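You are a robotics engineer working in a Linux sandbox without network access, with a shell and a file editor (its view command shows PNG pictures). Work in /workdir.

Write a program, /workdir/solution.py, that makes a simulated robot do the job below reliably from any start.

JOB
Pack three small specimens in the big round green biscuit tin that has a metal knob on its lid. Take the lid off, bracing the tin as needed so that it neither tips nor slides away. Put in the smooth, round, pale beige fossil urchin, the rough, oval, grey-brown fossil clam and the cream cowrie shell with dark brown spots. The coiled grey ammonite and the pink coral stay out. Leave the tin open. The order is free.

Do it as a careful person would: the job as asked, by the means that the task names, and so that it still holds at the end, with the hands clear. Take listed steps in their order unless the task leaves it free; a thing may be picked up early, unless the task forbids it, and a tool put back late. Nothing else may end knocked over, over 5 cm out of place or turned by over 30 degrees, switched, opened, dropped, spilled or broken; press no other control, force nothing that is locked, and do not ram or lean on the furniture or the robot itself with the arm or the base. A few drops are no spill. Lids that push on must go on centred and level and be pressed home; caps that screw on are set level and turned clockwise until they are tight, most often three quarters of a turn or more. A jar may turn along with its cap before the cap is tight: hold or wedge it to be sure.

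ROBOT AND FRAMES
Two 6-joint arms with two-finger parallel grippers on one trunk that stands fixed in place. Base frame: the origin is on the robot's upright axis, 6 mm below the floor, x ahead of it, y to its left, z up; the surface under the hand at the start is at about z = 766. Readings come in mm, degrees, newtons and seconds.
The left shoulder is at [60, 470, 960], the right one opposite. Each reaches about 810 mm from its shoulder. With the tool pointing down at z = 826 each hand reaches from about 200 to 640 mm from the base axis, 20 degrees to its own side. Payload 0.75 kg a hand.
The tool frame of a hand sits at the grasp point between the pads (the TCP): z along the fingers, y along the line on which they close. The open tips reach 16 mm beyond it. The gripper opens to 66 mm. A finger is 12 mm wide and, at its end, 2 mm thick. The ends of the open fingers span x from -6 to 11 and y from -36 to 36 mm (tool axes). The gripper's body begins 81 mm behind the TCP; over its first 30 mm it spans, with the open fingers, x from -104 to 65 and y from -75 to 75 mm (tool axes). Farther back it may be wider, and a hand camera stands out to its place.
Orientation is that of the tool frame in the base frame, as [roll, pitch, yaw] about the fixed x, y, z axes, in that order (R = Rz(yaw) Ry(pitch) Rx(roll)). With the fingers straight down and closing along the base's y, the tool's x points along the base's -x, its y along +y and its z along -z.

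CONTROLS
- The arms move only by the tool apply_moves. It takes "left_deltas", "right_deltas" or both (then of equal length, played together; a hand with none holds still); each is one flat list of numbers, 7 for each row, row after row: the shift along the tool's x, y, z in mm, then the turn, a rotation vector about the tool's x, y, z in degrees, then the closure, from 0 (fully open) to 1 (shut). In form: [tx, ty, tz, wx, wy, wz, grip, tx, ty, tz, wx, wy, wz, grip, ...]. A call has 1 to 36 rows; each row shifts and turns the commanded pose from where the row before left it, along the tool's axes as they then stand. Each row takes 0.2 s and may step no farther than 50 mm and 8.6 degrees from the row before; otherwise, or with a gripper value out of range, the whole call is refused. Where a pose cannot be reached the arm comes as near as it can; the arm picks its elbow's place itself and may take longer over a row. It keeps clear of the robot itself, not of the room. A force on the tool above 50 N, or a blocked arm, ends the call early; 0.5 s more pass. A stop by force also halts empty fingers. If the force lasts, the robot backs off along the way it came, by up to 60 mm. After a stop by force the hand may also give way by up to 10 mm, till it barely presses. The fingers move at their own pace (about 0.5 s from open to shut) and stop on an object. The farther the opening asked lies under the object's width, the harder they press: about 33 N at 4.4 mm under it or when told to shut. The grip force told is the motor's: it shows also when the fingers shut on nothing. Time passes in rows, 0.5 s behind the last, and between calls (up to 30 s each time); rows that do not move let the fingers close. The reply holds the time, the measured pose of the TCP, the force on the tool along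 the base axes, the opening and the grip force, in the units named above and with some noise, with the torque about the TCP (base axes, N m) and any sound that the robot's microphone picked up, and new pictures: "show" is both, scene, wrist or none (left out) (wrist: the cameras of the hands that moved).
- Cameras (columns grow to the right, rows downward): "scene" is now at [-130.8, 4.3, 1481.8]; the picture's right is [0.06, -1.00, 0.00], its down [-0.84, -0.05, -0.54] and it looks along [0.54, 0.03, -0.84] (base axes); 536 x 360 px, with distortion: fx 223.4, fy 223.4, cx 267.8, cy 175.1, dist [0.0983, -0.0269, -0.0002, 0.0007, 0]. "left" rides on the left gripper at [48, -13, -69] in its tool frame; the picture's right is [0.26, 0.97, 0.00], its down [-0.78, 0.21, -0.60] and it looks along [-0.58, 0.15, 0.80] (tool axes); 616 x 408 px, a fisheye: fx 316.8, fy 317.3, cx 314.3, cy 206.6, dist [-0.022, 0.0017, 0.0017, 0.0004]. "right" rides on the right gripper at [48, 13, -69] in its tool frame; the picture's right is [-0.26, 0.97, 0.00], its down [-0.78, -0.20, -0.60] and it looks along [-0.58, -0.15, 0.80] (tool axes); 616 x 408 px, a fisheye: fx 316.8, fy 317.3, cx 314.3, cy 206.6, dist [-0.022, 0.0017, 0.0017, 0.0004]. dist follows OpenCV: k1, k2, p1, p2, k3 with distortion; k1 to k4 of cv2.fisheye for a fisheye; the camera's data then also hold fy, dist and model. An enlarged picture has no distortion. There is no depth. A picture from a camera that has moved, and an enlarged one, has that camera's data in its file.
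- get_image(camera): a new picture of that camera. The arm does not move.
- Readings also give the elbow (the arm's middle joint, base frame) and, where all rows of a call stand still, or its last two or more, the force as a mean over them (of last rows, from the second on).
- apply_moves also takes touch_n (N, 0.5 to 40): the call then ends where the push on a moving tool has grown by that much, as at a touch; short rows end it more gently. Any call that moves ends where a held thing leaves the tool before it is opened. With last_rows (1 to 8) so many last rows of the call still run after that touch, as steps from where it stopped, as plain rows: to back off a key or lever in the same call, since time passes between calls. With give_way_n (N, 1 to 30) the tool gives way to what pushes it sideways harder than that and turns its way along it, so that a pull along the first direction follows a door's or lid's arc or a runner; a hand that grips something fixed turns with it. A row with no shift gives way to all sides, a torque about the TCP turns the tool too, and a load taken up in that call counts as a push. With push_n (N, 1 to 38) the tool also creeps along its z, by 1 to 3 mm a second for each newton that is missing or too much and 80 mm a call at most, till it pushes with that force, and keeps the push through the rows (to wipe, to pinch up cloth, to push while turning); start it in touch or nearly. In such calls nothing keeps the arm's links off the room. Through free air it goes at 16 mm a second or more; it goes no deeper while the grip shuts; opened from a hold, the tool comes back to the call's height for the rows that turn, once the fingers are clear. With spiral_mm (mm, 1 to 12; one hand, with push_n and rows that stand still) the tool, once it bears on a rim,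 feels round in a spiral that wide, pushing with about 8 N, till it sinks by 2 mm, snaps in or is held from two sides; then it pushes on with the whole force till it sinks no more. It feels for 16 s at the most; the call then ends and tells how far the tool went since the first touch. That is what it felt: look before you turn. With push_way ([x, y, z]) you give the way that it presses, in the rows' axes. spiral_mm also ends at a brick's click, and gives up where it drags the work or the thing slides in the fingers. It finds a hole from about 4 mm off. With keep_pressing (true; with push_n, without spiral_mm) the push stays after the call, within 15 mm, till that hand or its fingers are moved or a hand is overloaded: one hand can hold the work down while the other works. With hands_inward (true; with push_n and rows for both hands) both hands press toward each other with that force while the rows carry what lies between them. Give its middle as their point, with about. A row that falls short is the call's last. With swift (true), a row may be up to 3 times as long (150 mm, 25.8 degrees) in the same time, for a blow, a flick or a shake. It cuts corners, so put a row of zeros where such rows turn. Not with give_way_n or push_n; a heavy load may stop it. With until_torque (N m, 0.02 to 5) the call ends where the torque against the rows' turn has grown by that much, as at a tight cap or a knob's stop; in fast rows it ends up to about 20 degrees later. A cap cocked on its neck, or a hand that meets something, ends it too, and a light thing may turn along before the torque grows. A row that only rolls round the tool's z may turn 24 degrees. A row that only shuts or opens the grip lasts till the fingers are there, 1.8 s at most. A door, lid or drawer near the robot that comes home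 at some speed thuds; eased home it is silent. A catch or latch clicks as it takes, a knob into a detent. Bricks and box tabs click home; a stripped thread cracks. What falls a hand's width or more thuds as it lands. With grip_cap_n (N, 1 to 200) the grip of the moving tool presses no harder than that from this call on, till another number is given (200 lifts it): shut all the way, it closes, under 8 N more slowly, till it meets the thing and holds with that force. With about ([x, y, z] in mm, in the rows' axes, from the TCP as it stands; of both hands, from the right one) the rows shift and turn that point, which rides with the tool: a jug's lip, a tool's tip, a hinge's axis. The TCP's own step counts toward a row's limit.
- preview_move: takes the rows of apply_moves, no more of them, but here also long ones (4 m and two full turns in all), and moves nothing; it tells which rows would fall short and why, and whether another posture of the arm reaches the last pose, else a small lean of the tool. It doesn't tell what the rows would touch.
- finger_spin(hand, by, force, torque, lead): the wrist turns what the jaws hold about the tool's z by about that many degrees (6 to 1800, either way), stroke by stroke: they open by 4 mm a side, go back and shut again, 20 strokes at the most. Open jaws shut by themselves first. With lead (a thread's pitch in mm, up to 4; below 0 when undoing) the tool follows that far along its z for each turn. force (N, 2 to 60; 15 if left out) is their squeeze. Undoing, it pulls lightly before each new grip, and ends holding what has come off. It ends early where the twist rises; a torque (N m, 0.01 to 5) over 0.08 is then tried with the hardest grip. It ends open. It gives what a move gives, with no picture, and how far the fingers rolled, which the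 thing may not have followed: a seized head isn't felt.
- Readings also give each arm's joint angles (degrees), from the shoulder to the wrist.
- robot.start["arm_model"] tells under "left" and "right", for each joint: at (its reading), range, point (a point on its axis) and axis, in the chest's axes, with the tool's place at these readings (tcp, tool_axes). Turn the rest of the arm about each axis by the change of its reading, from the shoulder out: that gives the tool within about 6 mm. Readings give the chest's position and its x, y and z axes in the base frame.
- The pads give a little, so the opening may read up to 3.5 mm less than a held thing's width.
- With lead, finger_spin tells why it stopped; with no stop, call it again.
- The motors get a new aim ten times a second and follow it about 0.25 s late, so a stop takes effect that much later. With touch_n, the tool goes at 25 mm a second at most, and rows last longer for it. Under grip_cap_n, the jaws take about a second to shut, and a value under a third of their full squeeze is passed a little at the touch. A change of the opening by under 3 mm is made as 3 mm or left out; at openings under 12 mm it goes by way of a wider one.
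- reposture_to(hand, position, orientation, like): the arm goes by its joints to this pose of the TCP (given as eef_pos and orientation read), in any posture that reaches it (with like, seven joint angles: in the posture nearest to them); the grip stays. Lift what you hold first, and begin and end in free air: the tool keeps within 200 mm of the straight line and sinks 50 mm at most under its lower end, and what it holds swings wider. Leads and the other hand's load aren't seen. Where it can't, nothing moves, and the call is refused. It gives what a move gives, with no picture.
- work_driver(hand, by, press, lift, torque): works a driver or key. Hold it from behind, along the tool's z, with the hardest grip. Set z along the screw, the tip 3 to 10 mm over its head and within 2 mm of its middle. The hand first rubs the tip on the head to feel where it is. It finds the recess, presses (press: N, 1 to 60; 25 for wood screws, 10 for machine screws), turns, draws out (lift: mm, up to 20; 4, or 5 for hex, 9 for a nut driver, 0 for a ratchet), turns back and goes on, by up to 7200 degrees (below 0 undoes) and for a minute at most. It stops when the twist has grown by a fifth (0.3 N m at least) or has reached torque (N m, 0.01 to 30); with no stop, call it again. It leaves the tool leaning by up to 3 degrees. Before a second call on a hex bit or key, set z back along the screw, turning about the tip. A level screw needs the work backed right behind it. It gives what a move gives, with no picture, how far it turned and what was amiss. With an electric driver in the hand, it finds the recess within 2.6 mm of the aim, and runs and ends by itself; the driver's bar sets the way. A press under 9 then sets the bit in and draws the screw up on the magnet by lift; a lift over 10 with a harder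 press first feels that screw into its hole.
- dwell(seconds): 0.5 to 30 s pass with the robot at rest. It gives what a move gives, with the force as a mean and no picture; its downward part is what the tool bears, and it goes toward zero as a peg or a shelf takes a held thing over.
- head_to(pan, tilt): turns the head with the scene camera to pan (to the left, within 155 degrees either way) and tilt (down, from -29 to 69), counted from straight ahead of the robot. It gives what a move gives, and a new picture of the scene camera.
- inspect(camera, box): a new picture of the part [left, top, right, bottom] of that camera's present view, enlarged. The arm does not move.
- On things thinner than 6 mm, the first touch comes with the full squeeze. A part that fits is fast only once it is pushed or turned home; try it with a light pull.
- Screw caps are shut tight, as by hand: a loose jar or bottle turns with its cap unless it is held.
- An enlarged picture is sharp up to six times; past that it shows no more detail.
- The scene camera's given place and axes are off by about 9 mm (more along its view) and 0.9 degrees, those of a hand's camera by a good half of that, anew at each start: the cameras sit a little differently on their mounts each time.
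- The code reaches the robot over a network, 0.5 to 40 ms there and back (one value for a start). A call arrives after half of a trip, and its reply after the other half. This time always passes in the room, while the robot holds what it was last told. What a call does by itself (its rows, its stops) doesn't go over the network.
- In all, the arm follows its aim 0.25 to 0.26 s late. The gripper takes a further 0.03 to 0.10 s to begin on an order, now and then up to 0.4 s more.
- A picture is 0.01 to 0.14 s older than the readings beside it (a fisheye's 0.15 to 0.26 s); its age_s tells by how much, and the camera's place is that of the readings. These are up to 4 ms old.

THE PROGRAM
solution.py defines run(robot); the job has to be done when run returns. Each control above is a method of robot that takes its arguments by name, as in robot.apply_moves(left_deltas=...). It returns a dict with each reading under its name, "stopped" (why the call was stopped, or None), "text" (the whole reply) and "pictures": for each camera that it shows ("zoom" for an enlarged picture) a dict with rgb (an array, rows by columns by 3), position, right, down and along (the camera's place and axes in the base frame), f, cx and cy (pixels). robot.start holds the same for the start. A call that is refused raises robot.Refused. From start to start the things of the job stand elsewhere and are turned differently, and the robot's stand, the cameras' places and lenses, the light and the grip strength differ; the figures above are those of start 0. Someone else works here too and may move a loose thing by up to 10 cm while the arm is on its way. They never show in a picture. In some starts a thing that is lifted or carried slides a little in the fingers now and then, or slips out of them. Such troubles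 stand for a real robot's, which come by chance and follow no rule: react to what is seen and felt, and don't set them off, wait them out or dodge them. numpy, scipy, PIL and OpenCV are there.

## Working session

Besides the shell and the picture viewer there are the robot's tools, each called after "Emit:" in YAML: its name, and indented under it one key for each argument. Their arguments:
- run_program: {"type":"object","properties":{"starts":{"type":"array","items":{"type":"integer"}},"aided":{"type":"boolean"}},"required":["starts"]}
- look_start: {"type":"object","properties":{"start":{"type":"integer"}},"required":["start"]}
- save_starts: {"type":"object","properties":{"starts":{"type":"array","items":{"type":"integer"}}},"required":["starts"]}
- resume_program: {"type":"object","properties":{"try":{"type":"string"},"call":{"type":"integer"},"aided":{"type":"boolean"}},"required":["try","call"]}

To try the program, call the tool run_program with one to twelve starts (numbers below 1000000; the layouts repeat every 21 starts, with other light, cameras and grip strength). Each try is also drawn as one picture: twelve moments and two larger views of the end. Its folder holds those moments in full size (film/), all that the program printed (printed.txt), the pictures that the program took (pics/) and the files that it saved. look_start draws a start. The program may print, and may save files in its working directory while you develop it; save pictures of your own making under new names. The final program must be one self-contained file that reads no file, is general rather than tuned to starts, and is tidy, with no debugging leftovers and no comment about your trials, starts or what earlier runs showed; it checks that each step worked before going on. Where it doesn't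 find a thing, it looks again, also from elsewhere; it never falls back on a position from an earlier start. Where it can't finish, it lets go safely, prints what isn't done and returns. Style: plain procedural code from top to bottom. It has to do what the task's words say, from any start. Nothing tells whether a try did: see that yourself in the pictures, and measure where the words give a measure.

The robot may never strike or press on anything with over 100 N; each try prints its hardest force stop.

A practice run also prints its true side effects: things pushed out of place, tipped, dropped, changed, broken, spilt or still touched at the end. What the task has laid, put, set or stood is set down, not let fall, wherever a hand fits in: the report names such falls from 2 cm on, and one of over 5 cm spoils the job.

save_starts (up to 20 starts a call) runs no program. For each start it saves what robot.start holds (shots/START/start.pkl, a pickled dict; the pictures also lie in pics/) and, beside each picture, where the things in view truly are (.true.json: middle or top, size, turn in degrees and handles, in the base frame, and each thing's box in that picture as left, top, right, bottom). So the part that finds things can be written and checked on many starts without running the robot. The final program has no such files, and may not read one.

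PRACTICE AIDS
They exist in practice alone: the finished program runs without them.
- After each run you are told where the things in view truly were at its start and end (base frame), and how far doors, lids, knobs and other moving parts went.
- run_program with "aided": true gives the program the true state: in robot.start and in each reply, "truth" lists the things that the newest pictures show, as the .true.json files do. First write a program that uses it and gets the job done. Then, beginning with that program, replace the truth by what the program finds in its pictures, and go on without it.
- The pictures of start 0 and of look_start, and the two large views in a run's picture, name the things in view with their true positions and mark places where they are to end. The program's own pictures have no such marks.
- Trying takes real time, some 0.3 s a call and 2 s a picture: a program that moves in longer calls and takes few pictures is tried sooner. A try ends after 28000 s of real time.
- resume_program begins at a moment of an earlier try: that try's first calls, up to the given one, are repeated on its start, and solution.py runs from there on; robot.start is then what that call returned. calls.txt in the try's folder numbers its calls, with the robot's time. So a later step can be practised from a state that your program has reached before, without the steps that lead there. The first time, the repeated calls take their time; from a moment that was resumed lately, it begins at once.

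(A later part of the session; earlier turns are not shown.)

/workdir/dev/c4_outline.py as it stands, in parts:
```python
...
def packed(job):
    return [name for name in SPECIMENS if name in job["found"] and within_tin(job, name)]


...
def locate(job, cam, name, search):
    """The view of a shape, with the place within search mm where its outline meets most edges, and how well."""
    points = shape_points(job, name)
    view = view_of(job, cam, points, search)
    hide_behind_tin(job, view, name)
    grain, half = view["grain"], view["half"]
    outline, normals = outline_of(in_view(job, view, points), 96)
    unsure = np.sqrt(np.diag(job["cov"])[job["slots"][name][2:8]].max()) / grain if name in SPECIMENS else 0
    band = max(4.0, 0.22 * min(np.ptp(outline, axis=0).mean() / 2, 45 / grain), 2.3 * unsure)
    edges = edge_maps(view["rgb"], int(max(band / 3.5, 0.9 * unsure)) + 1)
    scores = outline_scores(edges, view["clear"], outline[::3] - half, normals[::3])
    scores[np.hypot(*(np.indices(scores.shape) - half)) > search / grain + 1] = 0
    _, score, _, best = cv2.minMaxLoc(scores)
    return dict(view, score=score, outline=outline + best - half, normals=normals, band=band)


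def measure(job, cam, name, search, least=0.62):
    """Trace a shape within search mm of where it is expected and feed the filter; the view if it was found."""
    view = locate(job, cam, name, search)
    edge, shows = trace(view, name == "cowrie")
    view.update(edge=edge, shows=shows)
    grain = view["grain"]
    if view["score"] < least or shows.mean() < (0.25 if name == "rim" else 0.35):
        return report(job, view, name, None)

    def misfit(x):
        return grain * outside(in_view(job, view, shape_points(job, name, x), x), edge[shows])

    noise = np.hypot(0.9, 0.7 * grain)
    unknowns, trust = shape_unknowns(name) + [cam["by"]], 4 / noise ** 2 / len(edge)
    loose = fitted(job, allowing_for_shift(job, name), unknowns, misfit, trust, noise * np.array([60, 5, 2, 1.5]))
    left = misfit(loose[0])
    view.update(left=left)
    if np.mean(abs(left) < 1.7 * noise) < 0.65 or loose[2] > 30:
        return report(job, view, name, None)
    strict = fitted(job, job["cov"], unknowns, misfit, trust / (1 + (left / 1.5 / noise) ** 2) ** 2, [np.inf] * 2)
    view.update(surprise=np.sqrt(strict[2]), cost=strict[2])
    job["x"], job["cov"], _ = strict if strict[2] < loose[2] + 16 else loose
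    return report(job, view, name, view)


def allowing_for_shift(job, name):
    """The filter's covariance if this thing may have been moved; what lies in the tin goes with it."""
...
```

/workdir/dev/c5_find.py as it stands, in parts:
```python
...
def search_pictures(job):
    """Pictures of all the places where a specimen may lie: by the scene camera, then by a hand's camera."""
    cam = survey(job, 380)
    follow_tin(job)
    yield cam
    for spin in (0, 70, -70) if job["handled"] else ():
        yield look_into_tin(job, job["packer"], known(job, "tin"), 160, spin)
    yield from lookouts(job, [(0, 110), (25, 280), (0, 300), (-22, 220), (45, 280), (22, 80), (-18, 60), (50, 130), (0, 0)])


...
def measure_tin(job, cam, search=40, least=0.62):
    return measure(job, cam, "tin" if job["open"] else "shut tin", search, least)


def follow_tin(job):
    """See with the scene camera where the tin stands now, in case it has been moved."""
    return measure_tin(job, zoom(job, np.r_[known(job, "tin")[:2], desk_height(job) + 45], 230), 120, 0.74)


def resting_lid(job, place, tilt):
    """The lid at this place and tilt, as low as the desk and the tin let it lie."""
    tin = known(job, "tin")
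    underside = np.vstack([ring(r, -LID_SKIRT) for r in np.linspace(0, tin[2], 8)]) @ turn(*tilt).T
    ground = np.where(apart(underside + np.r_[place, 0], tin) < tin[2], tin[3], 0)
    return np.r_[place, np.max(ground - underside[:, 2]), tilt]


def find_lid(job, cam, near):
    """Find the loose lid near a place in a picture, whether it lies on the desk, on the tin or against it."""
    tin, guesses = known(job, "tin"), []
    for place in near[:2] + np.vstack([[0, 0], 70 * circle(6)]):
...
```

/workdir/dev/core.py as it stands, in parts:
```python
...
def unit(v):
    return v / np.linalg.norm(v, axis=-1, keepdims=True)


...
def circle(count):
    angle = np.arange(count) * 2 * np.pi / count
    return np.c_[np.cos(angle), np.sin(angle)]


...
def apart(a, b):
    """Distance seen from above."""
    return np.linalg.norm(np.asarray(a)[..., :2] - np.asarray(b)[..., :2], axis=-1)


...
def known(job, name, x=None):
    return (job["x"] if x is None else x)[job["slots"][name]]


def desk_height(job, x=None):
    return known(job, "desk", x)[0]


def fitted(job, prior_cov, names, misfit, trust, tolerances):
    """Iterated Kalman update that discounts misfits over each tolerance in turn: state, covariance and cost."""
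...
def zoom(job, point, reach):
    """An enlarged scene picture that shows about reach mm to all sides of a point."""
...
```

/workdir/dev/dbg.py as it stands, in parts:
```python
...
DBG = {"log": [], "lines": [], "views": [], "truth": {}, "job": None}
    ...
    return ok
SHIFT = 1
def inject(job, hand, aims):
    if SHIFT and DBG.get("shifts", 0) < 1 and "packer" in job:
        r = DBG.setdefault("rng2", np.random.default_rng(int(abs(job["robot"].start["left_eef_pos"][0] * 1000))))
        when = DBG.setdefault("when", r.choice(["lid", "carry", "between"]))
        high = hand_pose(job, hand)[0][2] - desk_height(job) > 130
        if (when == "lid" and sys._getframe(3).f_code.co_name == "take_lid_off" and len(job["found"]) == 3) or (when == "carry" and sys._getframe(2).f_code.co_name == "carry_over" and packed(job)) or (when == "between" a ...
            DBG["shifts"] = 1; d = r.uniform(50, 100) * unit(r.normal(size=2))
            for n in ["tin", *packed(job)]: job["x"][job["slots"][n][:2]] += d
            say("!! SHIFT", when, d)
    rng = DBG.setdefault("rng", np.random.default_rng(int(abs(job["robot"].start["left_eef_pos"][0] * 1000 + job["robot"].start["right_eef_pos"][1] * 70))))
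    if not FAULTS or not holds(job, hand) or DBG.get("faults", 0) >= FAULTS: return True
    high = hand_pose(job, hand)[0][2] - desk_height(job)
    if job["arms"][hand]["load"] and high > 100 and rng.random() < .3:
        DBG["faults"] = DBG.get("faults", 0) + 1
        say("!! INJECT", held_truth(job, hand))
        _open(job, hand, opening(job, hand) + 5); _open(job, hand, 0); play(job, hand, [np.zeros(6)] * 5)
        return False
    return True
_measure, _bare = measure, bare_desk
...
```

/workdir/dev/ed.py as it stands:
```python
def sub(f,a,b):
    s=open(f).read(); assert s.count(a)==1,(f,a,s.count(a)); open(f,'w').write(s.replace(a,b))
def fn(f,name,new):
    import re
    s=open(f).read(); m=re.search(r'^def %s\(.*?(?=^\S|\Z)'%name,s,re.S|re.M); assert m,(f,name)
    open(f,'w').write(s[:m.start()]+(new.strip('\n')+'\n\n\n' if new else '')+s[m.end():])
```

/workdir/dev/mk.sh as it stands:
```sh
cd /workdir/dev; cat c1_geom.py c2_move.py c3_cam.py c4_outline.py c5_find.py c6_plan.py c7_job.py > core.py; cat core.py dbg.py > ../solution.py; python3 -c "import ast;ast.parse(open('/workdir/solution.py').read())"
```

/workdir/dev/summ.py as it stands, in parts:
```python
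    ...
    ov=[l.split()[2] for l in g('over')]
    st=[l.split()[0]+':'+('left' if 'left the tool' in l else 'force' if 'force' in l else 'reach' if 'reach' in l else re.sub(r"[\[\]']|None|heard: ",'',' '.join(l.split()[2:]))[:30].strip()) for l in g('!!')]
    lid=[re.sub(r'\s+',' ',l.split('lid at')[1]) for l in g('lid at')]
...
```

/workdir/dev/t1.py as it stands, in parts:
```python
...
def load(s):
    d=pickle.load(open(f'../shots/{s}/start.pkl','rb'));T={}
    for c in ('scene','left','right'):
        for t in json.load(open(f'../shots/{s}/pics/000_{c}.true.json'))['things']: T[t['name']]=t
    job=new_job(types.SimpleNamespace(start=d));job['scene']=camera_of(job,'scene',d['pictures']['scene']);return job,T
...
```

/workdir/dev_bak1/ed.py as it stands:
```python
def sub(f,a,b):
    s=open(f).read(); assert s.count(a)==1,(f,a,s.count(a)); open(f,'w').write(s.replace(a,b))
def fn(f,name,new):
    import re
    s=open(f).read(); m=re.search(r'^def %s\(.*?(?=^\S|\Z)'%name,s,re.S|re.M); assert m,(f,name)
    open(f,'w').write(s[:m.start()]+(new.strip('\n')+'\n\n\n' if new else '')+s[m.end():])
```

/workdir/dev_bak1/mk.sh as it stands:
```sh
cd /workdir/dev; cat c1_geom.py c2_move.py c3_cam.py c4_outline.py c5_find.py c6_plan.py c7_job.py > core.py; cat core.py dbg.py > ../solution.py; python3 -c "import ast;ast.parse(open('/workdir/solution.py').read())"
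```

```bash
cd /workdir; sed -i "s/for l in g('!!')\]/for l in g('!!') if 'repost' not in l]/" dev/summ.py; python3 dev/summ.py 019; grep -h SHIFT runs/019*/dbg.txt; grep -vE 'change|^ *[0-9]+ move' runs/019_start43/dbg.txt | awk '$1>55 && $1<190' | cut -c1-170
```

```text
019_start35 chk ur4 co5 cl4 | over -2.18 1.29 -4.36 | 34:pop 104:SHIFT carry -24.4 60.2 | lid  [434.6 365. 16.7 0.4 -0.4] | rel li:0/0 ur:0/12 sh:0/20 l:0/11 | F 38@83 | nmiss 5 Done.
019_start36 chk ur5 cl11 ur6 co16 co6 | over -3.51 -2.80 4.41 1.08 | 32:pop 71:left 130:SHIFT carry -21.6 55.4 | lid  [460.6 371.9 16.9 0.1 -0.2] | rel li:0/0 l:2/7 ur:-9/70 sh:0/3 sh:2/9 | F 36@208 | nmiss 6 The urchin slipped out of the fingers.
Done.
019_start37 chk co5 cl6 ur6 | over -0.96 0.99 -4.97 | 28:pop 87:SHIFT between  22.5 -81.5 | lid  [460. 359.2 17.2 0.9 -0.2] | rel li:0/0 sh:3/8 l:4/5 ur:4/0 | F 37@117 | nmiss 4 Done.
019_start38 chk ur8 co6 cl5 co4 | over -3.31 -0.69 -3.93 | 30:pop 86:SHIFT between 26.9 64.5 99:left | lid  [ 336. -753. 16.1 -0.3 -0.3] | rel li:0/0 ur:3/7 l:2/9 sh:-1/167 | F 37@31 | nmiss 5 The cowrie slipped out of the fingers.
Done.
019_start39 chk ur14 co9 cl5 | over -4.95 -5.60 -2.87 | 46:pop 115:SHIFT carry -31. 69.1 | lid  [192.1 911.6 17.1 0.7 0.5] | rel li:0/0 ur:4/2 sh:3/6 l:4/2 | F 26@128 | nmiss 4 Done.
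019_start40 chk co3 cl10 ur3 | over -2.40 -0.32 -7.67 | 33:pop 107:SHIFT carry 17.2 70.2 | lid  [406.8 438.7 16.8 0.5 -0.4] | rel li:0/0 sh:4/0 l:4/3 ur:4/2 | F 40@74 | nmiss 6 Done.
019_start41 chk ur22 cl10 ur7 co8 co10 | over 0.27 -1.28 0.04 2.28 | 33:pop 67:left 125:SHIFT carry -4.6 56.3 | lid  [ 365.9 -319.6 12.8 1.7 1.5] | rel li:0/0 l:3/1 ur:2/11 sh:0/0 sh:3/8 | F 32@108 | nmiss 7 The urchin slipped out of the fingers.
Done.
019_start43 chk cl18 co13 cl13 cl11 cl9 cl7 cl23 cl28 | over -5.01 0.69 1.36 0.87 | 30:pop 66:left 113:SHIFT between  4.2 -93.4 148:left 289:left | lid  [419.9 465.8 17.2 0.6 -0.6] | rel li:0/0 sh:0/17 l:-4/171 l:-6/168 l:-4/84 l:-4/84 | F 36@204 | nmiss 9 to the tin and was not set down; the clam is not in the tin.
104 !! SHIFT carry [-24.4  60.2]
130 !! SHIFT carry [-21.6  55.4]
 87 !! SHIFT between [ 22.5 -81.5]
 86 !! SHIFT between [26.9 64.5]
115 !! SHIFT carry [-31.   69.1]
107 !! SHIFT carry [17.2 70.2]
125 !! SHIFT carry [-4.6 56.3]
113 !! SHIFT between [  4.2 -93.4]
 57   see left tin OK sc 0.83 vis 0.62 sur 1.2 res 0.32 err [2.6 7.4] r,h [96.9 84.6] desk 0.4
 57   see left clam OK sc 0.90 vis 1.00 sur 1.1 res 0.21 err [1.  7.6 1. ] size [ 0.5 -0.4  0.5] lift 0.0 tilt 0 desk 0.3
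 59   see left tin FAIL sc 0.67 vis 0.27 sur 0.0 res 0.00 err [2.6 7.1] r,h [96.9 84.7] desk 0.3
 59   see left clam OK sc 0.89 vis 1.00 sur 1.3 res 0.22 err [1.6 7.  0.7] size [ 0.5 -0.6  0.5] lift 0.0 tilt 0 desk -0.0
 61   see left clam OK sc 0.88 vis 1.00 sur 0.9 res 0.26 err [1.6 6.7 0.5] size [ 0.5 -0.7  0.5] lift 0.0 tilt 0 desk -0.3
 63   see left clam OK sc 0.89 vis 1.00 sur 0.9 res 0.35 err [1.6 6.6 0.2] size [ 0.5 -0.8  0.5] lift 0.0 tilt 0 desk -0.6
 63 miss [-2.   0.6 -1. ] True
 63 expected (np.float64(46.240165116791665), np.float64(0.04156254925519798))
 64 grip l 0.00 -> 45.90 9.60
 65   see scene tin OK sc 0.84 vis 0.97 sur 2.0 res 0.87 err [3.4 6.1] r,h [96.9 84.6] desk -0.7
 65 packing clam q 13.01 worth 6.05 [54. -0. -0.]
 66 !! stopped in row 6 (left hand): the held thing left the tool; the commanded pose is now the measured one []
 69 grip l 66.00 -> 65.90 0.10
 72   see scene tin OK sc 0.91 vis 1.00 sur 1.8 res 0.63 err [3.6 6. ] r,h [96.9 84.6] desk -0.7
 73   looks [ 516.4 -108.6] urchin True [('clam', 20), ('cowrie', 181), ('urchin', 3)] False TRUE fossil urchin 6 tilt 0
 74   looks [368.8  80.4] clam True [('clam', 4), ('cowrie', 161), ('urchin', 26)] True TRUE fossil clam 6 tilt 0
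 74 choices [(np.float64(4.4), 'clam', 'left'), (np.float64(2.3), 'cowrie', 'left'), (np.float64(8.4), 'urchin', 'right')]
 76   see left rim OK sc 0.81 vis 0.58 sur 0.5 res 0.21 err [3.7 5.9] r,h [96.9 84.6] desk -0.7
 78   see left tin OK sc 0.82 vis 0.60 sur 0.8 res 0.44 err [3.7 5.8] r,h [96.9 84.6] desk -0.7
 78   see left cowrie OK sc 0.91 vis 1.00 sur 2.0 res 0.56 err [ 0.8  4.5 -1.3] size [-0.   1.9 -0. ] lift 0.0 tilt 0 desk -1.3
 78 check cowrie 13.22
 78 grasp plan 2.81 61.90
 79 grip l 61.90 -> 62.20 0.00
 81   see left tin OK sc 0.81 vis 0.55 sur 0.7 res 0.45 err [3.4 6.3] r,h [96.9 84.7] desk -1.2
 81   see left cowrie OK sc 0.92 vis 1.00 sur 1.6 res 0.47 err [ 1.   4.8 -1.4] size [ 0.1  1.7 -0.1] lift 0.0 tilt 0 desk -1.4
 83   see left tin FAIL sc 0.69 vis 0.28 sur 0.0 res 0.00 err [3.3 6.5] r,h [96.9 84.7] desk -1.4
 83   see left cowrie OK sc 0.92 vis 1.00 sur 1.5 res 0.48 err [ 1.3  4.9 -1.9] size [ 0.3  1.5 -0.1] lift 0.0 tilt 0 desk -1.8
 85   see left tin FAIL sc 0.63 vis 0.21 sur 0.0 res 0.00 err [3.5 6.6] r,h [96.9 84.7] desk -1.8
 85   see left cowrie OK sc 0.91 vis 0.98 sur 1.3 res 0.58 err [ 1.5  5.  -2.2] size [ 0.5  1.4 -0.1] lift 0.0 tilt 0 desk -2.1
 87   see left cowrie OK sc 0.88 vis 0.98 sur 1.3 res 0.54 err [ 1.6  5.  -2.3] size [ 0.7  1.2 -0.1] lift 0.0 tilt 0 desk -2.3
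 87 miss [ 1.9 -1.2  2. ] True
 87 expected (np.float64(39.279621151304966), np.float64(1.1176094312760267))
 88 grip l 0.00 -> 37.70 10.10
 89   see scene tin OK sc 0.91 vis 1.00 sur 1.5 res 0.69 err [4.  6.5] r,h [96.9 84.7] desk -2.3
 89 packing cowrie q 10.56 worth 8.17 [54. -9. -0.]
 92   see scene tin OK sc 0.87 vis 0.98 sur 1.2 res 0.46 err [4.  6.4] r,h [96.9 84.7] desk -2.4
 93   see left rim FAIL sc 0.48 vis 0.14 sur 0.0 res 0.00 err [4.  6.4] r,h [96.9 84.7] desk -2.4
104 over -5.01
106 grip l 48.40 -> 48.10 0.20
108 grip l 66.00 -> 65.90 0.00
110   see left rim OK sc 0.77 vis 0.43 sur 0.7 res 0.25 err [4.  5.2] r,h [96.9 84.7] desk -2.3
110   see left cowrie OK sc 0.84 vis 1.00 sur 1.4 res 0.35 err [ 2.4  8.3 -0. ] size [-4.2 -0.4  2.9] lift 0.1 tilt 0 desk -2.3
110 choices [(np.float64(4.4), 'clam', 'left'), (np.float64(8.4), 'urchin', 'right')]
112   see left rim OK sc 0.81 vis 0.57 sur 0.9 res 0.45 err [4.2 5.1] r,h [97.  84.7] desk -2.5
112   see left cowrie OK sc 0.84 vis 1.00 sur 1.0 res 0.49 err [ 3.5  7.5 -0.5] size [-3.8 -0.3  2.6] lift -0.0 tilt 0 desk -2.6
113 !! SHIFT between [  4.2 -93.4]
114   see left tin FAIL sc 0.54 vis 0.33 sur 0.0 res 0.00 err [  8.5 -88.4] r,h [97.  84.7] desk -2.6
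114   see left clam OK sc 0.90 vis 1.00 sur 1.1 res 0.19 err [ 0.8  6.3 -1.1] size [ 0.5 -0.7  2.9] lift -0.9 tilt 0 desk -2.2
114 check clam 13.25
114 grasp plan 1.37 66.00
115 grip l 66.00 -> 65.90 0.00
117   see left tin FAIL sc 0.55 vis 0.31 sur 0.0 res 0.00 err [  7.7 -88.3] r,h [96.9 84.7] desk -2.2
117   see left clam OK sc 0.90 vis 1.00 sur 0.7 res 0.24 err [ 0.9  6.3 -1.3] size [ 0.4 -0.7  2.8] lift -1.0 tilt 0 desk -2.2
119   see left tin FAIL sc 0.53 vis 0.32 sur 0.0 res 0.00 err [  7.7 -88.3] r,h [96.9 84.7] desk -2.2
119   see left clam OK sc 0.89 vis 1.00 sur 0.8 res 0.22 err [ 0.9  6.2 -1.3] size [ 0.4 -0.8  3. ] lift -1.0 tilt 0 desk -2.3
121   see left tin FAIL sc 0.53 vis 0.31 sur 0.0 res 0.00 err [  7.7 -88.4] r,h [96.9 84.7] desk -2.3
121   see left clam OK sc 0.87 vis 1.00 sur 1.3 res 0.28 err [ 0.8  6.  -1.3] size [ 0.3 -1.   3.3] lift -0.9 tilt 0 desk -2.6
123   see left tin FAIL sc 0.53 vis 0.28 sur 0.0 res 0.00 err [  7.8 -88.6] r,h [96.9 84.7] desk -2.6
123   see left clam OK sc 0.88 vis 1.00 sur 1.1 res 0.32 err [ 1.   6.1 -1.7] size [ 0.4 -0.9  2.8] lift -1.0 tilt 0 desk -2.7
123 miss [ 1.  -0.4  1.4] True
123 expected (np.float64(46.064340487267856), np.float64(0.24337794261178308))
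124 grip l 0.00 -> 45.50 10.20
125   see scene tin FAIL sc 0.87 vis 0.98 sur 0.0 res 12.32 err [  7.8 -88.5] r,h [96.9 84.7] desk -2.7
125 packing clam q -7.95 worth -7.95 [ 9. 27. -0.]
127   see scene tin FAIL sc 0.76 vis 0.95 sur 0.0 res 47.81 err [  7.8 -88.5] r,h [96.9 84.7] desk -2.7
128   see left rim FAIL sc 0.48 vis 0.11 sur 0.0 res 0.00 err [  7.8 -88.5] r,h [96.9 84.7] desk -2.7
130   see scene tin FAIL sc 0.91 vis 1.00 sur 0.0 res 12.78 err [  7.8 -88.5] r,h [96.9 84.7] desk -2.7
130 packing clam q -7.95 worth -7.95 [ 9. 27. -0.]
133   see scene tin FAIL sc 0.75 vis 0.91 sur 0.0 res 31.61 err [  7.8 -88.5] r,h [96.9 84.7] desk -2.7
134   see left rim FAIL sc 0.44 vis 0.06 sur 0.0 res 0.00 err [  7.8 -88.5] r,h [96.9 84.7] desk -2.7
136   see scene tin FAIL sc 0.91 vis 1.00 sur 0.0 res 12.78 err [  7.8 -88.5] r,h [96.9 84.7] desk -2.7
136 packing clam q -7.95 worth -7.95 [ 9. 27. -0.]
139   see scene tin FAIL sc 0.74 vis 0.88 sur 0.0 res 0.00 err [  7.8 -88.5] r,h [96.9 84.7] desk -2.7
140   see left rim FAIL sc 0.44 vis 0.06 sur 0.0 res 0.00 err [  7.8 -88.5] r,h [96.9 84.7] desk -2.7
142   see scene tin FAIL sc 0.91 vis 1.00 sur 0.0 res 12.68 err [  7.8 -88.5] r,h [96.9 84.7] desk -2.7
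142 packing clam q -7.95 worth -7.95 [ 9. 27. -0.]
145   see scene tin FAIL sc 0.74 vis 0.85 sur 0.0 res 0.00 err [  7.8 -88.5] r,h [96.9 84.7] desk -2.7
146   see left rim FAIL sc 0.44 vis 0.06 sur 0.0 res 0.00 err [  7.8 -88.5] r,h [96.9 84.7] desk -2.7
148 !! stopped in row 34 (left hand): the held thing left the tool; the commanded pose is now the measured one ['heard: thud']
151 grip l 66.00 -> 65.90 0.00
154   see scene tin FAIL sc 0.91 vis 1.00 sur 0.0 res 12.73 err [  7.8 -88.5] r,h [96.9 84.7] desk -2.7
155   looks [592.6  -7.7] clam False [('clam', 135)] True TRUE cowrie shell 9 tilt 0
156   looks [394.6 220.9] clam True [('clam', 4)] True TRUE fossil clam 11 tilt 174
156 choices [(np.float64(14.2), 'clam', 'left')]
159   see left tin FAIL sc 0.65 vis 0.94 sur 0.0 res 1.52 err [  7.9 -88.5] r,h [96.9 84.7] desk -2.7
159   see left clam OK sc 0.90 vis 1.00 sur 1.2 res 0.18 err [4.4 5.6 1.6] size [0.1 0.4 5.3] lift 1.1 tilt 174 desk -2.7
159 check clam 11.43
159 grasp plan 0.78 66.00
160 grip l 66.00 -> 65.90 0.00
162   see left tin FAIL sc 0.64 vis 0.94 sur 0.0 res 3.89 err [  8.  -88.8] r,h [96.9 84.7] desk -2.7
162   see left clam OK sc 0.90 vis 1.00 sur 0.7 res 0.21 err [4.5 5.6 1.5] size [0.1 0.3 5.3] lift 1.0 tilt 174 desk -2.7
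164   see left tin FAIL sc 0.56 vis 0.53 sur 0.0 res 0.00 err [  8.  -88.8] r,h [96.9 84.7] desk -2.7
164   see left clam OK sc 0.89 vis 1.00 sur 0.8 res 0.26 err [4.3 5.6 1.8] size [0.1 0.1 5.5] lift 1.2 tilt 174 desk -2.6
166   see left tin FAIL sc 0.55 vis 0.36 sur 0.0 res 0.00 err [  8.  -88.8] r,h [96.9 84.7] desk -2.6
166   see left clam OK sc 0.88 vis 1.00 sur 0.9 res 0.31 err [4.  5.4 2.3] size [-0.1 -0.2  6. ] lift 1.4 tilt 174 desk -2.6
168   see left tin FAIL sc 0.51 vis 0.47 sur 0.0 res 0.00 err [  8.  -88.8] r,h [96.9 84.7] desk -2.6
168   see left clam OK sc 0.87 vis 0.96 sur 0.9 res 0.36 err [3.8 5.4 2.7] size [-0.2 -0.4  6.2] lift 1.5 tilt 174 desk -2.4
168 miss [ 0.5 -0.2 -0.3] True
168 expected (np.float64(47.02876099507386), np.float64(1.5416343278142068))
169 grip l 0.00 -> 45.50 9.60
178 over 0.69
180 grip l 56.50 -> 56.20 0.10
182 grip l 66.00 -> 65.90 0.10
184   see left rim FAIL sc 0.60 vis 0.39 sur 0.0 res 0.00 err [  7.9 -88.8] r,h [96.9 84.7] desk -2.4
184   see left urchin OK sc 0.76 vis 0.42 sur 0.7 res 0.20 err [-3.2  8.2  2.6] size [3.3 2.1 1.4] lift 0.0 tilt 0 desk -2.1
184   see left cowrie FAIL sc 0.67 vis 0.98 sur 0.0 res 0.00 err [  6.8 -86.1  -0. ] size [-3.8 -0.4  2.6] lift -0.1 tilt 0 desk -2.1
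184   see left clam OK sc 0.91 vis 1.00 sur 0.6 res 0.19 err [5.1 4.4 0.4] size [1.1 0.6 4. ] lift -0.0 tilt 174 desk -2.1
184 choices [(np.float64(10.1), 'clam', 'right')]
187   see right rim FAIL sc 0.47 vis 0.47 sur 0.0 res 0.00 err [  7.8 -88.7] r,h [96.8 84.7] desk -2.1
187   see right urchin OK sc 0.86 vis 0.77 sur 1.3 res 0.22 err [-2.7  8.2  2.2] size [2.8 2.  1.5] lift 0.0 tilt 0 desk -2.6
187   see right cowrie FAIL sc 0.42 vis 0.79 sur 0.0 res 0.00 err [  7.  -86.   -0.5] size [-3.8 -0.4  2.6] lift -0.1 tilt 0 desk -2.6
189   see right tin FAIL sc 0.45 vis 0.35 sur 0.0 res 0.00 err [  8.  -88.6] r,h [96.8 84.7] desk -2.6
189   see right clam OK sc 0.92 vis 1.00 sur 2.0 res 0.24 err [1.4 4.  3.9] size [0.5 0.3 6.5] lift 2.1 tilt 174 desk -1.9
189 check clam 8.64
189 grasp plan 1.89 66.00
```

```bash
cd /workdir; cat > dev/slips.py <<'E'
import sys,glob,re,pickle,numpy as np
sys.path.insert(0,'/workdir/dev')
for pre in sys.argv[1:]:
  for d in sorted(glob.glob('/workdir/runs/%s*'%pre)):
    try: L=open(d+'/dbg.txt').read().split('\n')
    except: continue
    for i,l in enumerate(L):
        if 'left the tool' in l:
            j=max(k for k in range(i) if re.search(r'grip . 0.00',L[k]))
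            m=[L[k] for k in range(j) if ' move ' in L[k]][-1]
            ms=[L[k] for k in range(j) if ' miss ' in L[k]][-1]
            print(d.split('/')[-1], l.split('(')[0], 'thud' in l, L[j], '|', re.search(r'\[(.*?)\]',m)[1].split()[3:], m.split('|')[-1], ms[8:])
E
python3 dev/slips.py 011 012 013 014 015 016 017 018 019 | cut -c1-220
```

```text
011_start0  38 !! stopped in row 17  False  34 grip l 0.00 -> 20.20 33.00 | ['12.', '-0.', '0.']  lid [-3. -7. 12.] foot 71 tilt 0  [-0.1  0.5  0.6] True
013_start11  67 !! stopped in row 7  False  66 grip l 0.00 -> 42.60 11.00 | ['34.', '11.', '16.']  urchin [-1.  2.  6.] foot 0 tilt 0  [-0.1 -1.1 -1.2] True
014_start23 103 !! stopped in row 15  False 102 grip l 0.00 -> 44.80 9.70 | ['7.', '1.', '11.']  urchin [ 1. -1.  6.] foot 0 tilt 0  [-1.3 -0.2  0. ] True
015_start11 240 !! stopped in row 1  False 239 grip l 0.00 -> 42.20 6.90 | ['43.', '1.', '12.']  l clam [8. 3. 8.] foot 4 tilt 0  [3.4 0.1 1.7] True
015_start17 244 !! stopped in row 6  False 243 grip r 0.00 -> 47.40 10.10 | ['0.', '0.', '49.']  l clam [ 6. -3.  7.] foot 0 tilt 0  [-0.3 -0.1  1.6] True
015_start20 108 !! stopped in row 7  False 107 grip r 0.00 -> 42.20 9.40 | ['6.', '3.', '30.']  urchin [3. 1. 6.] foot 0 tilt 0  [-0.1 -1.2 -1.2] True
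015_start20 237 !! stopped in row 6  False 236 grip r 0.00 -> 43.70 10.10 | ['-2.', '-8.', '38.']  urchin [4. 4. 8.] foot 4 tilt 0  [ 2.3 -0.   0.8] True
019_start36  71 !! stopped in row 11  False  69 grip r 0.00 -> 41.40 11.50 | ['12.', '-7.', '-31.']  urchin [ 3. -9.  5.] foot 0 tilt 0  [ 0.3 -0.6 -0.8] True
019_start38  99 !! stopped in row 13  False  97 grip r 0.00 -> 34.50 10.70 | ['-2.', '-12.', '27.']   shell [ 2. -4. 11.] foot 0 tilt 0  [-0.5 -0.9 -1.9] True
019_start41  67 !! stopped in row 5  False  65 grip r 0.00 -> 41.80 9.90 | ['0.', '0.', '-55.']  urchin [1. 1. 1.] foot 0 tilt 0  [ 0.3  0.6 -0.9] True
019_start43  66 !! stopped in row 6  False  64 grip l 0.00 -> 45.90 9.60 | ['12.', '-8.', '-34.']  l clam [-5. -1. 11.] foot 0 tilt 0  [-2.   0.6 -1. ] True
019_start43 148 !! stopped in row 34  True 124 grip l 0.00 -> 45.50 10.20 | ['11.', '-9.', '-38.']  l clam [-1. -1. 11.] foot 0 tilt 0  [ 1.  -0.4  1.4] True
019_start43 289 !! stopped in row 4  False 257 grip r 0.00 -> 42.20 9.90 | ['10.', '10.', '46.']  l clam [4. 0. 8.] foot -7 tilt 164  [-1.8 -1.1 -1.4] True
```

```bash
cd /workdir/dev; python3 - <<'E'
from ed import *
sub('c4_outline.py','''    return dict(view, score=score, outline=outline + best - half, normals=normals, band=band)''',
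'''    shift = np.subtract(best, half)
    return dict(view, score=score, outline=outline + shift, normals=normals, band=band, off=grain * np.hypot(*shift))''')
sub('c4_outline.py','''    loose = fitted(job, allowing_for_shift(job, name), unknowns, misfit, trust, noise * np.array([60, 5, 2, 1.5]))
''','''    tolerances = noise * np.array([200] * int(view["off"] / 25) + [60, 5, 2, 1.5])
    loose = fitted(job, allowing_for_shift(job, name), unknowns, misfit, trust, tolerances)
''')
E
bash mk.sh; cat > t10.py <<'E'
import sys,pickle,glob,copy,numpy as np
sys.path.insert(0,'/workdir'); import solution as S
rng=np.random.default_rng(0)
ok=bad=0
for d in sorted(glob.glob('/workdir/runs/019*')):
    M=[m for m in pickle.load(open(d+'/meas.pkl','rb')) if m['name'] in('tin','shut tin') and m['search']==120 and m['ok']]
    res=[]
    for m in M[:4]:
        for k in range(4):
            job=copy.deepcopy(m['job']); S._measure(job,m['cam'],m['name'],120,.74); t0=S.known(job,'tin').copy()
            job=copy.deepcopy(m['job']); dd=t0[:2]-S.known(job,'tin')[:2]+rng.uniform(70,105)*S.unit(rng.normal(size=2))
            for n in ['tin',*S.packed(job)]: job['x'][job['slots'][n][:2]]+=dd
            v=S._measure(job,m['cam'],m['name'],120,.74)
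            res.append('%.0f'%S.apart(S.known(job,'tin'),t0) if v else 'F:'+' '.join(S.DBG['lines'][-1].split('FAIL')[1].split()[:8]))
    print(d[-7:],res)
E
python3 t10.py
```

```text
start35 ['1', '1', 'F:sc 0.82 vis 0.99 sur 0.0 res 6.47', 'F:sc 0.71 vis 0.95 sur 0.0 res 0.00', '0', '0', 'F:sc 0.82 vis 1.00 sur 0.0 res 5.68', '0', '1', 'F:sc 0.74 vis 0.93 sur 0.0 res 0.00', 'F:sc 0.77 vis 0.95 sur 0.0 res 5.96', '1', '1', '1', '1', '0']
start36 ['F:sc 0.80 vis 0.99 sur 0.0 res 6.22', '1', '1', '3', '0', 'F:sc 0.80 vis 0.98 sur 0.0 res 5.89', 'F:sc 0.79 vis 0.98 sur 0.0 res 6.77', '0', '2', '2', 'F:sc 0.81 vis 0.99 sur 0.0 res 7.54', '2', 'F:sc 0.81 vis 0.99 sur 0.0 res 6.53', '2', 'F:sc 0.83 vis 0.99 sur 0.0 res 5.85', '2']
start37 ['1', '1', '1', '0', '1', '0', '0', '1', 'F:sc 0.77 vis 0.98 sur 0.0 res 2.28', '1', '1', '2', '1', 'F:sc 0.76 vis 0.96 sur 0.0 res 5.84', '1', '0']
start38 ['1', '1', '0', '1', 'F:sc 0.78 vis 0.99 sur 0.0 res 8.37', '1', '0', 'F:sc 0.75 vis 1.00 sur 0.0 res 3.47', '0', '2', 'F:sc 0.78 vis 0.98 sur 0.0 res 3.89', 'F:sc 0.77 vis 0.99 sur 0.0 res 3.45', '1', '1', '0', '0']
start39 ['1', '1', '0', '0', '0', '0', '1', '1', 'F:sc 0.70 vis 0.98 sur 0.0 res 0.00', '1', '1', 'F:sc 0.76 vis 0.94 sur 0.0 res 1.98', 'F:sc 0.78 vis 0.99 sur 0.0 res 6.25', '1', 'F:sc 0.79 vis 0.98 sur 0.0 res 6.31', 'F:sc 0.78 vis 0.97 sur 0.0 res 7.01']
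start40 ['F:sc 0.82 vis 1.00 sur 0.0 res 6.18', '0', '1', 'F:sc 0.73 vis 1.00 sur 0.0 res 0.00', 'F:sc 0.83 vis 1.00 sur 0.0 res 5.49', 'F:sc 0.83 vis 1.00 sur 0.0 res 6.00', '1', '0', '3', '3', 'F:sc 0.84 vis 0.98 sur 0.0 res 5.75', '3', '2', 'F:sc 0.81 vis 0.98 sur 0.0 res 5.71', '3', '2']
start41 ['1', 'F:sc 0.72 vis 1.00 sur 0.0 res 0.00', 'F:sc 0.73 vis 1.00 sur 0.0 res 0.00', '1', 'F:sc 0.83 vis 1.00 sur 0.0 res 5.17', 'F:sc 0.70 vis 0.95 sur 0.0 res 0.00', '0', 'F:sc 0.83 vis 1.00 sur 0.0 res 6.43', '1', '2', 'F:sc 0.71 vis 0.95 sur 0.0 res 0.00', '3', 'F:sc 0.82 vis 0.98 sur 0.0 res 6.03', '1', '1', '1']
start43 ['1', '0', 'F:sc 0.82 vis 0.99 sur 0.0 res 5.38', '0', '1', '1', '1', '0', '1', '1', '4', '4', '2', '2', 'F:sc 0.82 vis 1.00 sur 0.0 res 7.23', '2']
```

```bash
cd /workdir/dev; python3 - <<'E'
from ed import *
sub('c4_outline.py','''    shift = np.subtract(best, half)
    return dict(view, score=score, outline=outline + shift, normals=normals, band=band, off=grain * np.hypot(*shift))''','''    return dict(view, score=score, outline=outline + best - half, normals=normals, band=band)''')
sub('c4_outline.py','''    tolerances = noise * np.array([200] * int(view["off"] / 25) + [60, 5, 2, 1.5])
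    loose = fitted(job, allowing_for_shift(job, name), unknowns, misfit, trust, tolerances)
''','''    loose = fitted(job, allowing_for_shift(job, name), unknowns, misfit, trust, noise * np.array([60, 5, 2, 1.5]))
''')
fn('c5_find.py','follow_tin','''
def follow_tin(job):
    """See with the scene camera where the tin stands now; if it has been moved, what lies in it has gone along."""
    cam = zoom(job, np.r_[known(job, "tin")[:2], desk_height(job) + 45], 230)
    if measure_tin(job, cam, 35, 0.74):
        return True
    x, cov, loose = job["x"], job["cov"], allowing_for_shift(job, "tin")
    slots = np.array([job["slots"][thing][:2] for thing in ("tin", *packed(job))])
    for shift in np.vstack([50 * circle(7), 95 * circle(14)]):
        job["x"], job["cov"] = x.copy(), loose
        job["x"][slots] += shift
        if measure_tin(job, cam, 35, 0.78):
            return True
    job["x"], job["cov"] = x, cov
    return False
''')
E
bash mk.sh; cat > t10.py <<'E'
import sys,pickle,glob,copy,numpy as np,time
sys.path.insert(0,'/workdir'); import solution as S
rng=np.random.default_rng(0)
for d in sorted(glob.glob('/workdir/runs/019*')):
    M=[m for m in pickle.load(open(d+'/meas.pkl','rb')) if m['name'] in('tin','shut tin') and m['search']==120 and m['ok']]
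    res=[];T=0
    for m in M[:4]:
        S.zoom=lambda *a:m['cam']
        for k in range(4):
            job=copy.deepcopy(m['job']); S._measure(job,m['cam'],m['name'],120,.74); t0=S.known(job,'tin').copy()
            job=copy.deepcopy(m['job']); dd=t0[:2]-S.known(job,'tin')[:2]+rng.uniform(25,105)*S.unit(rng.normal(size=2))
            for n in ['tin',*S.packed(job)]: job['x'][job['slots'][n][:2]]+=dd
            t=time.time();v=S.follow_tin(job);T=max(T,time.time()-t)
            res.append('%.0f'%S.apart(S.known(job,'tin'),t0) if v else 'F')
    print(d[-7:],*res,'t',round(T,1))
E
python3 t10.py
```

```text
start35 1 1 1 1 0 0 0 0 F F F F 1 1 1 1 t 0.8
start36 1 1 1 1 0 1 0 1 2 2 2 2 2 2 2 2 t 0.6
start37 1 1 1 0 0 0 0 0 1 1 1 1 1 1 1 1 t 0.7
start38 1 1 1 0 0 3 0 1 0 2 0 1 0 1 1 0 t 0.2
start39 0 0 1 0 1 1 0 1 1 1 1 1 3 0 2 1 t 0.4
start40 0 0 0 1 0 1 0 0 3 3 3 3 2 3 3 3 t 0.7
start41 1 1 1 1 0 0 1 0 2 2 4 3 1 1 1 2 t 0.4
start43 1 0 1 0 0 0 0 0 2 2 3 4 2 2 2 2 t 0.7
```

```bash
cd /workdir/dev; python3 - <<'E'
from ed import *
sub('dbg.py','r.choice(["lid", "carry", "between"])','r.choice(["lid", "lid", "between"])')
sub('dbg.py','SHIFT = 1','SHIFT = 1\nSPECIMEN_GRIP = 25')
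E
bash mk.sh
```

```text
(no output)
```

Emit:
run_program:
  starts: [36,38,41,43]
  aided: true

```text
start 36: the program ran to its end; ended at 362 s after 235 calls; force stops 0; side effects: none; picture: runs/020_start36/film.png
truly, at the start (base frame, mm): round tin middle [540.0, -55.0, 812.0], turned -97.0 degrees; fossil urchin middle [286.0, -202.0, 785.0], turned -139.0 degrees; fossil clam middle [372.0, -5.0, 782.0], turned -67.0 degrees; cowrie shell middle [529.0, 204.0, 783.0], turned 81.0 degrees; lid middle [540.0, -55.0, 858.0], turned -97.0 degrees; right table drawer middle [510.0, 79.0, 680.0], slid to 0.0 (shut 0.0, open 290.0); door bolt middle [339.0, -515.0, 1043.0], slid to 0.0 (shut 0.0, open 18.0)
truly, at the end (base frame, mm): round tin middle [537.0, -53.0, 812.0], turned -96.0 degrees; fossil urchin middle [580.0, -43.0, 789.0], turned -144.0 degrees; fossil clam middle [541.0, -4.0, 786.0], turned -107.0 degrees; cowrie shell middle [520.0, -59.0, 787.0], turned 9.0 degrees; door bolt middle [339.0, -515.0, 1043.0], slid to 0.0 (shut 0.0, open 18.0); lid middle [466.0, 360.0, 787.0], turned -63.0 degrees
truly, parts that move: right table drawer slides from 0 (shut) to 290 (open) mm: 0 at the start, 0 to 0 on the way, 0 at the end; door bolt slides from 0 (shut) to 18 (open) mm: 0 at the start, 0 to 0 on the way, 0 at the end; specimen scale tare button slides from 0 (shut) to 2 (open) mm: -0 at the start, -0 to -0 on the way, -0 at the end; ink pad lid turns from 0 (shut) to 172 (open) degrees: 152.6 at the start, 152.6 to 152.6 on the way, 152.6 at the end; left table drawer slides from 0 (shut) to 290 (open) mm: 0 at the start, 0 to 0 on the way, 0 at the end
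The urchin slipped out of the fingers.
Done.

start 38: the program ran to its end; ended at 267 s after 173 calls; force stops 0; side effects: none; picture: runs/020_start38/film.png
truly, at the start (base frame, mm): round tin middle [563.0, -697.0, 807.0], turned -133.0 degrees; fossil urchin middle [390.0, -557.0, 780.0], turned -170.0 degrees; fossil clam middle [507.0, -426.0, 776.0], turned 66.0 degrees; cowrie shell middle [602.0, -477.0, 777.0], turned 31.0 degrees; lid middle [563.0, -697.0, 852.0], turned -133.0 degrees
truly, at the end (base frame, mm): round tin middle [561.0, -696.0, 807.0], turned -132.0 degrees; fossil urchin middle [543.0, -669.0, 784.0], turned 136.0 degrees; fossil clam middle [547.0, -729.0, 780.0], turned 72.0 degrees; cowrie shell middle [616.0, -700.0, 781.0], turned 7.0 degrees
truly, parts that move: right table drawer slides from 0 (shut) to 290 (open) mm: 0 at the start, 0 to 0 on the way, 0 at the end; door bolt slides from 0 (shut) to 18 (open) mm: 0 at the start, 0 to 0 on the way, 0 at the end; specimen scale tare button slides from 0 (shut) to 2 (open) mm: -0 at the start, -0 to -0 on the way, -0 at the end; ink pad lid turns from 0 (shut) to 172 (open) degrees: 167.7 at the start, 167.7 to 167.7 on the way, 167.7 at the end
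The urchin slipped out of the fingers.
Done.

start 41: the program ran to its end; ended at 285 s after 191 calls; force stops 0; side effects: none; picture: runs/020_start41/film.png
truly, at the start (base frame, mm): round tin middle [476.0, -115.0, 806.0], turned -90.0 degrees; fossil urchin middle [322.0, -55.0, 779.0], turned -138.0 degrees; fossil clam middle [389.0, 33.0, 775.0], turned 87.0 degrees; cowrie shell middle [379.0, 135.0, 777.0], turned 145.0 degrees; lid middle [476.0, -115.0, 852.0], turned -90.0 degrees; pink coral middle [571.0, -297.0, 790.0], turned -60.0 degrees; specimen dish middle [570.0, -295.0, 779.0], turned -90.0 degrees; ink pad middle [612.0, 119.0, 770.0], turned -81.0 degrees; fossil brush middle [710.0, -221.0, 781.0], turned -28.0 degrees; sponge middle [725.0, -351.0, 780.0]; ink pad lid middle [686.0, 131.0, 786.0], turned to 160.7 degrees (shut 0.0, open 172.0); rubber stamp middle [548.0, 415.0, 803.0], turned -90.0 degrees
truly, at the end (base frame, mm): round tin middle [474.0, -115.0, 806.0], turned -91.0 degrees; fossil urchin middle [520.0, -77.0, 783.0], turned -96.0 degrees; fossil clam middle [502.0, -129.0, 779.0], turned 31.0 degrees; cowrie shell middle [446.0, -118.0, 781.0], turned 10.0 degrees; lid middle [353.0, -316.0, 781.0], turned -103.0 degrees
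truly, parts that move: ink pad lid turns from 0 (shut) to 172 (open) degrees: 160.7 at the start, 160.7 to 160.7 on the way, 160.7 at the end; specimen scale tare button slides from 0 (shut) to 2 (open) mm: -0 at the start, -0 to -0 on the way, -0 at the end
Done.

start 43: the program ran to its end; ended at 337 s after 219 calls; force stops 0; side effects: none; picture: runs/020_start43/film.png
truly, at the start (base frame, mm): round tin middle [549.0, 31.0, 800.0], turned -88.0 degrees; fossil urchin middle [517.0, -115.0, 772.0], turned 55.0 degrees; fossil clam middle [371.0, 62.0, 768.0], turned 101.0 degrees; cowrie shell middle [474.0, 228.0, 770.0], turned 68.0 degrees; lid middle [549.0, 31.0, 845.0], turned -88.0 degrees; pink coral middle [651.0, -147.0, 785.0], turned -58.0 degrees; right table drawer middle [499.0, 160.0, 668.0], slid to 0.0 (shut 0.0, open 290.0); specimen dish middle [650.0, -145.0, 773.0], turned -88.0 degrees
truly, at the end (base frame, mm): round tin middle [547.0, 33.0, 800.0], turned -88.0 degrees; fossil urchin middle [559.0, 45.0, 776.0], turned 161.0 degrees; fossil clam middle [539.0, -15.0, 772.0], turned 42.0 degrees; cowrie shell middle [601.0, 4.0, 774.0], turned 120.0 degrees; door bolt middle [418.0, -453.0, 1030.0], slid to 0.0 (shut 0.0, open 18.0)
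truly, parts that move: right table drawer slides from 0 (shut) to 290 (open) mm: 0 at the start, 0 to 0 on the way, 0 at the end; door bolt slides from 0 (shut) to 18 (open) mm: 0 at the start, 0 to 0 on the way, 0 at the end; specimen scale tare button slides from 0 (shut) to 2 (open) mm: -0 at the start, -0 to -0 on the way, -0 at the end; ink pad lid turns from 0 (shut) to 172 (open) degrees: 164.9 at the start, 164.9 to 164.9 on the way, 164.9 at the end
The urchin slipped out of the fingers.
Done.
```

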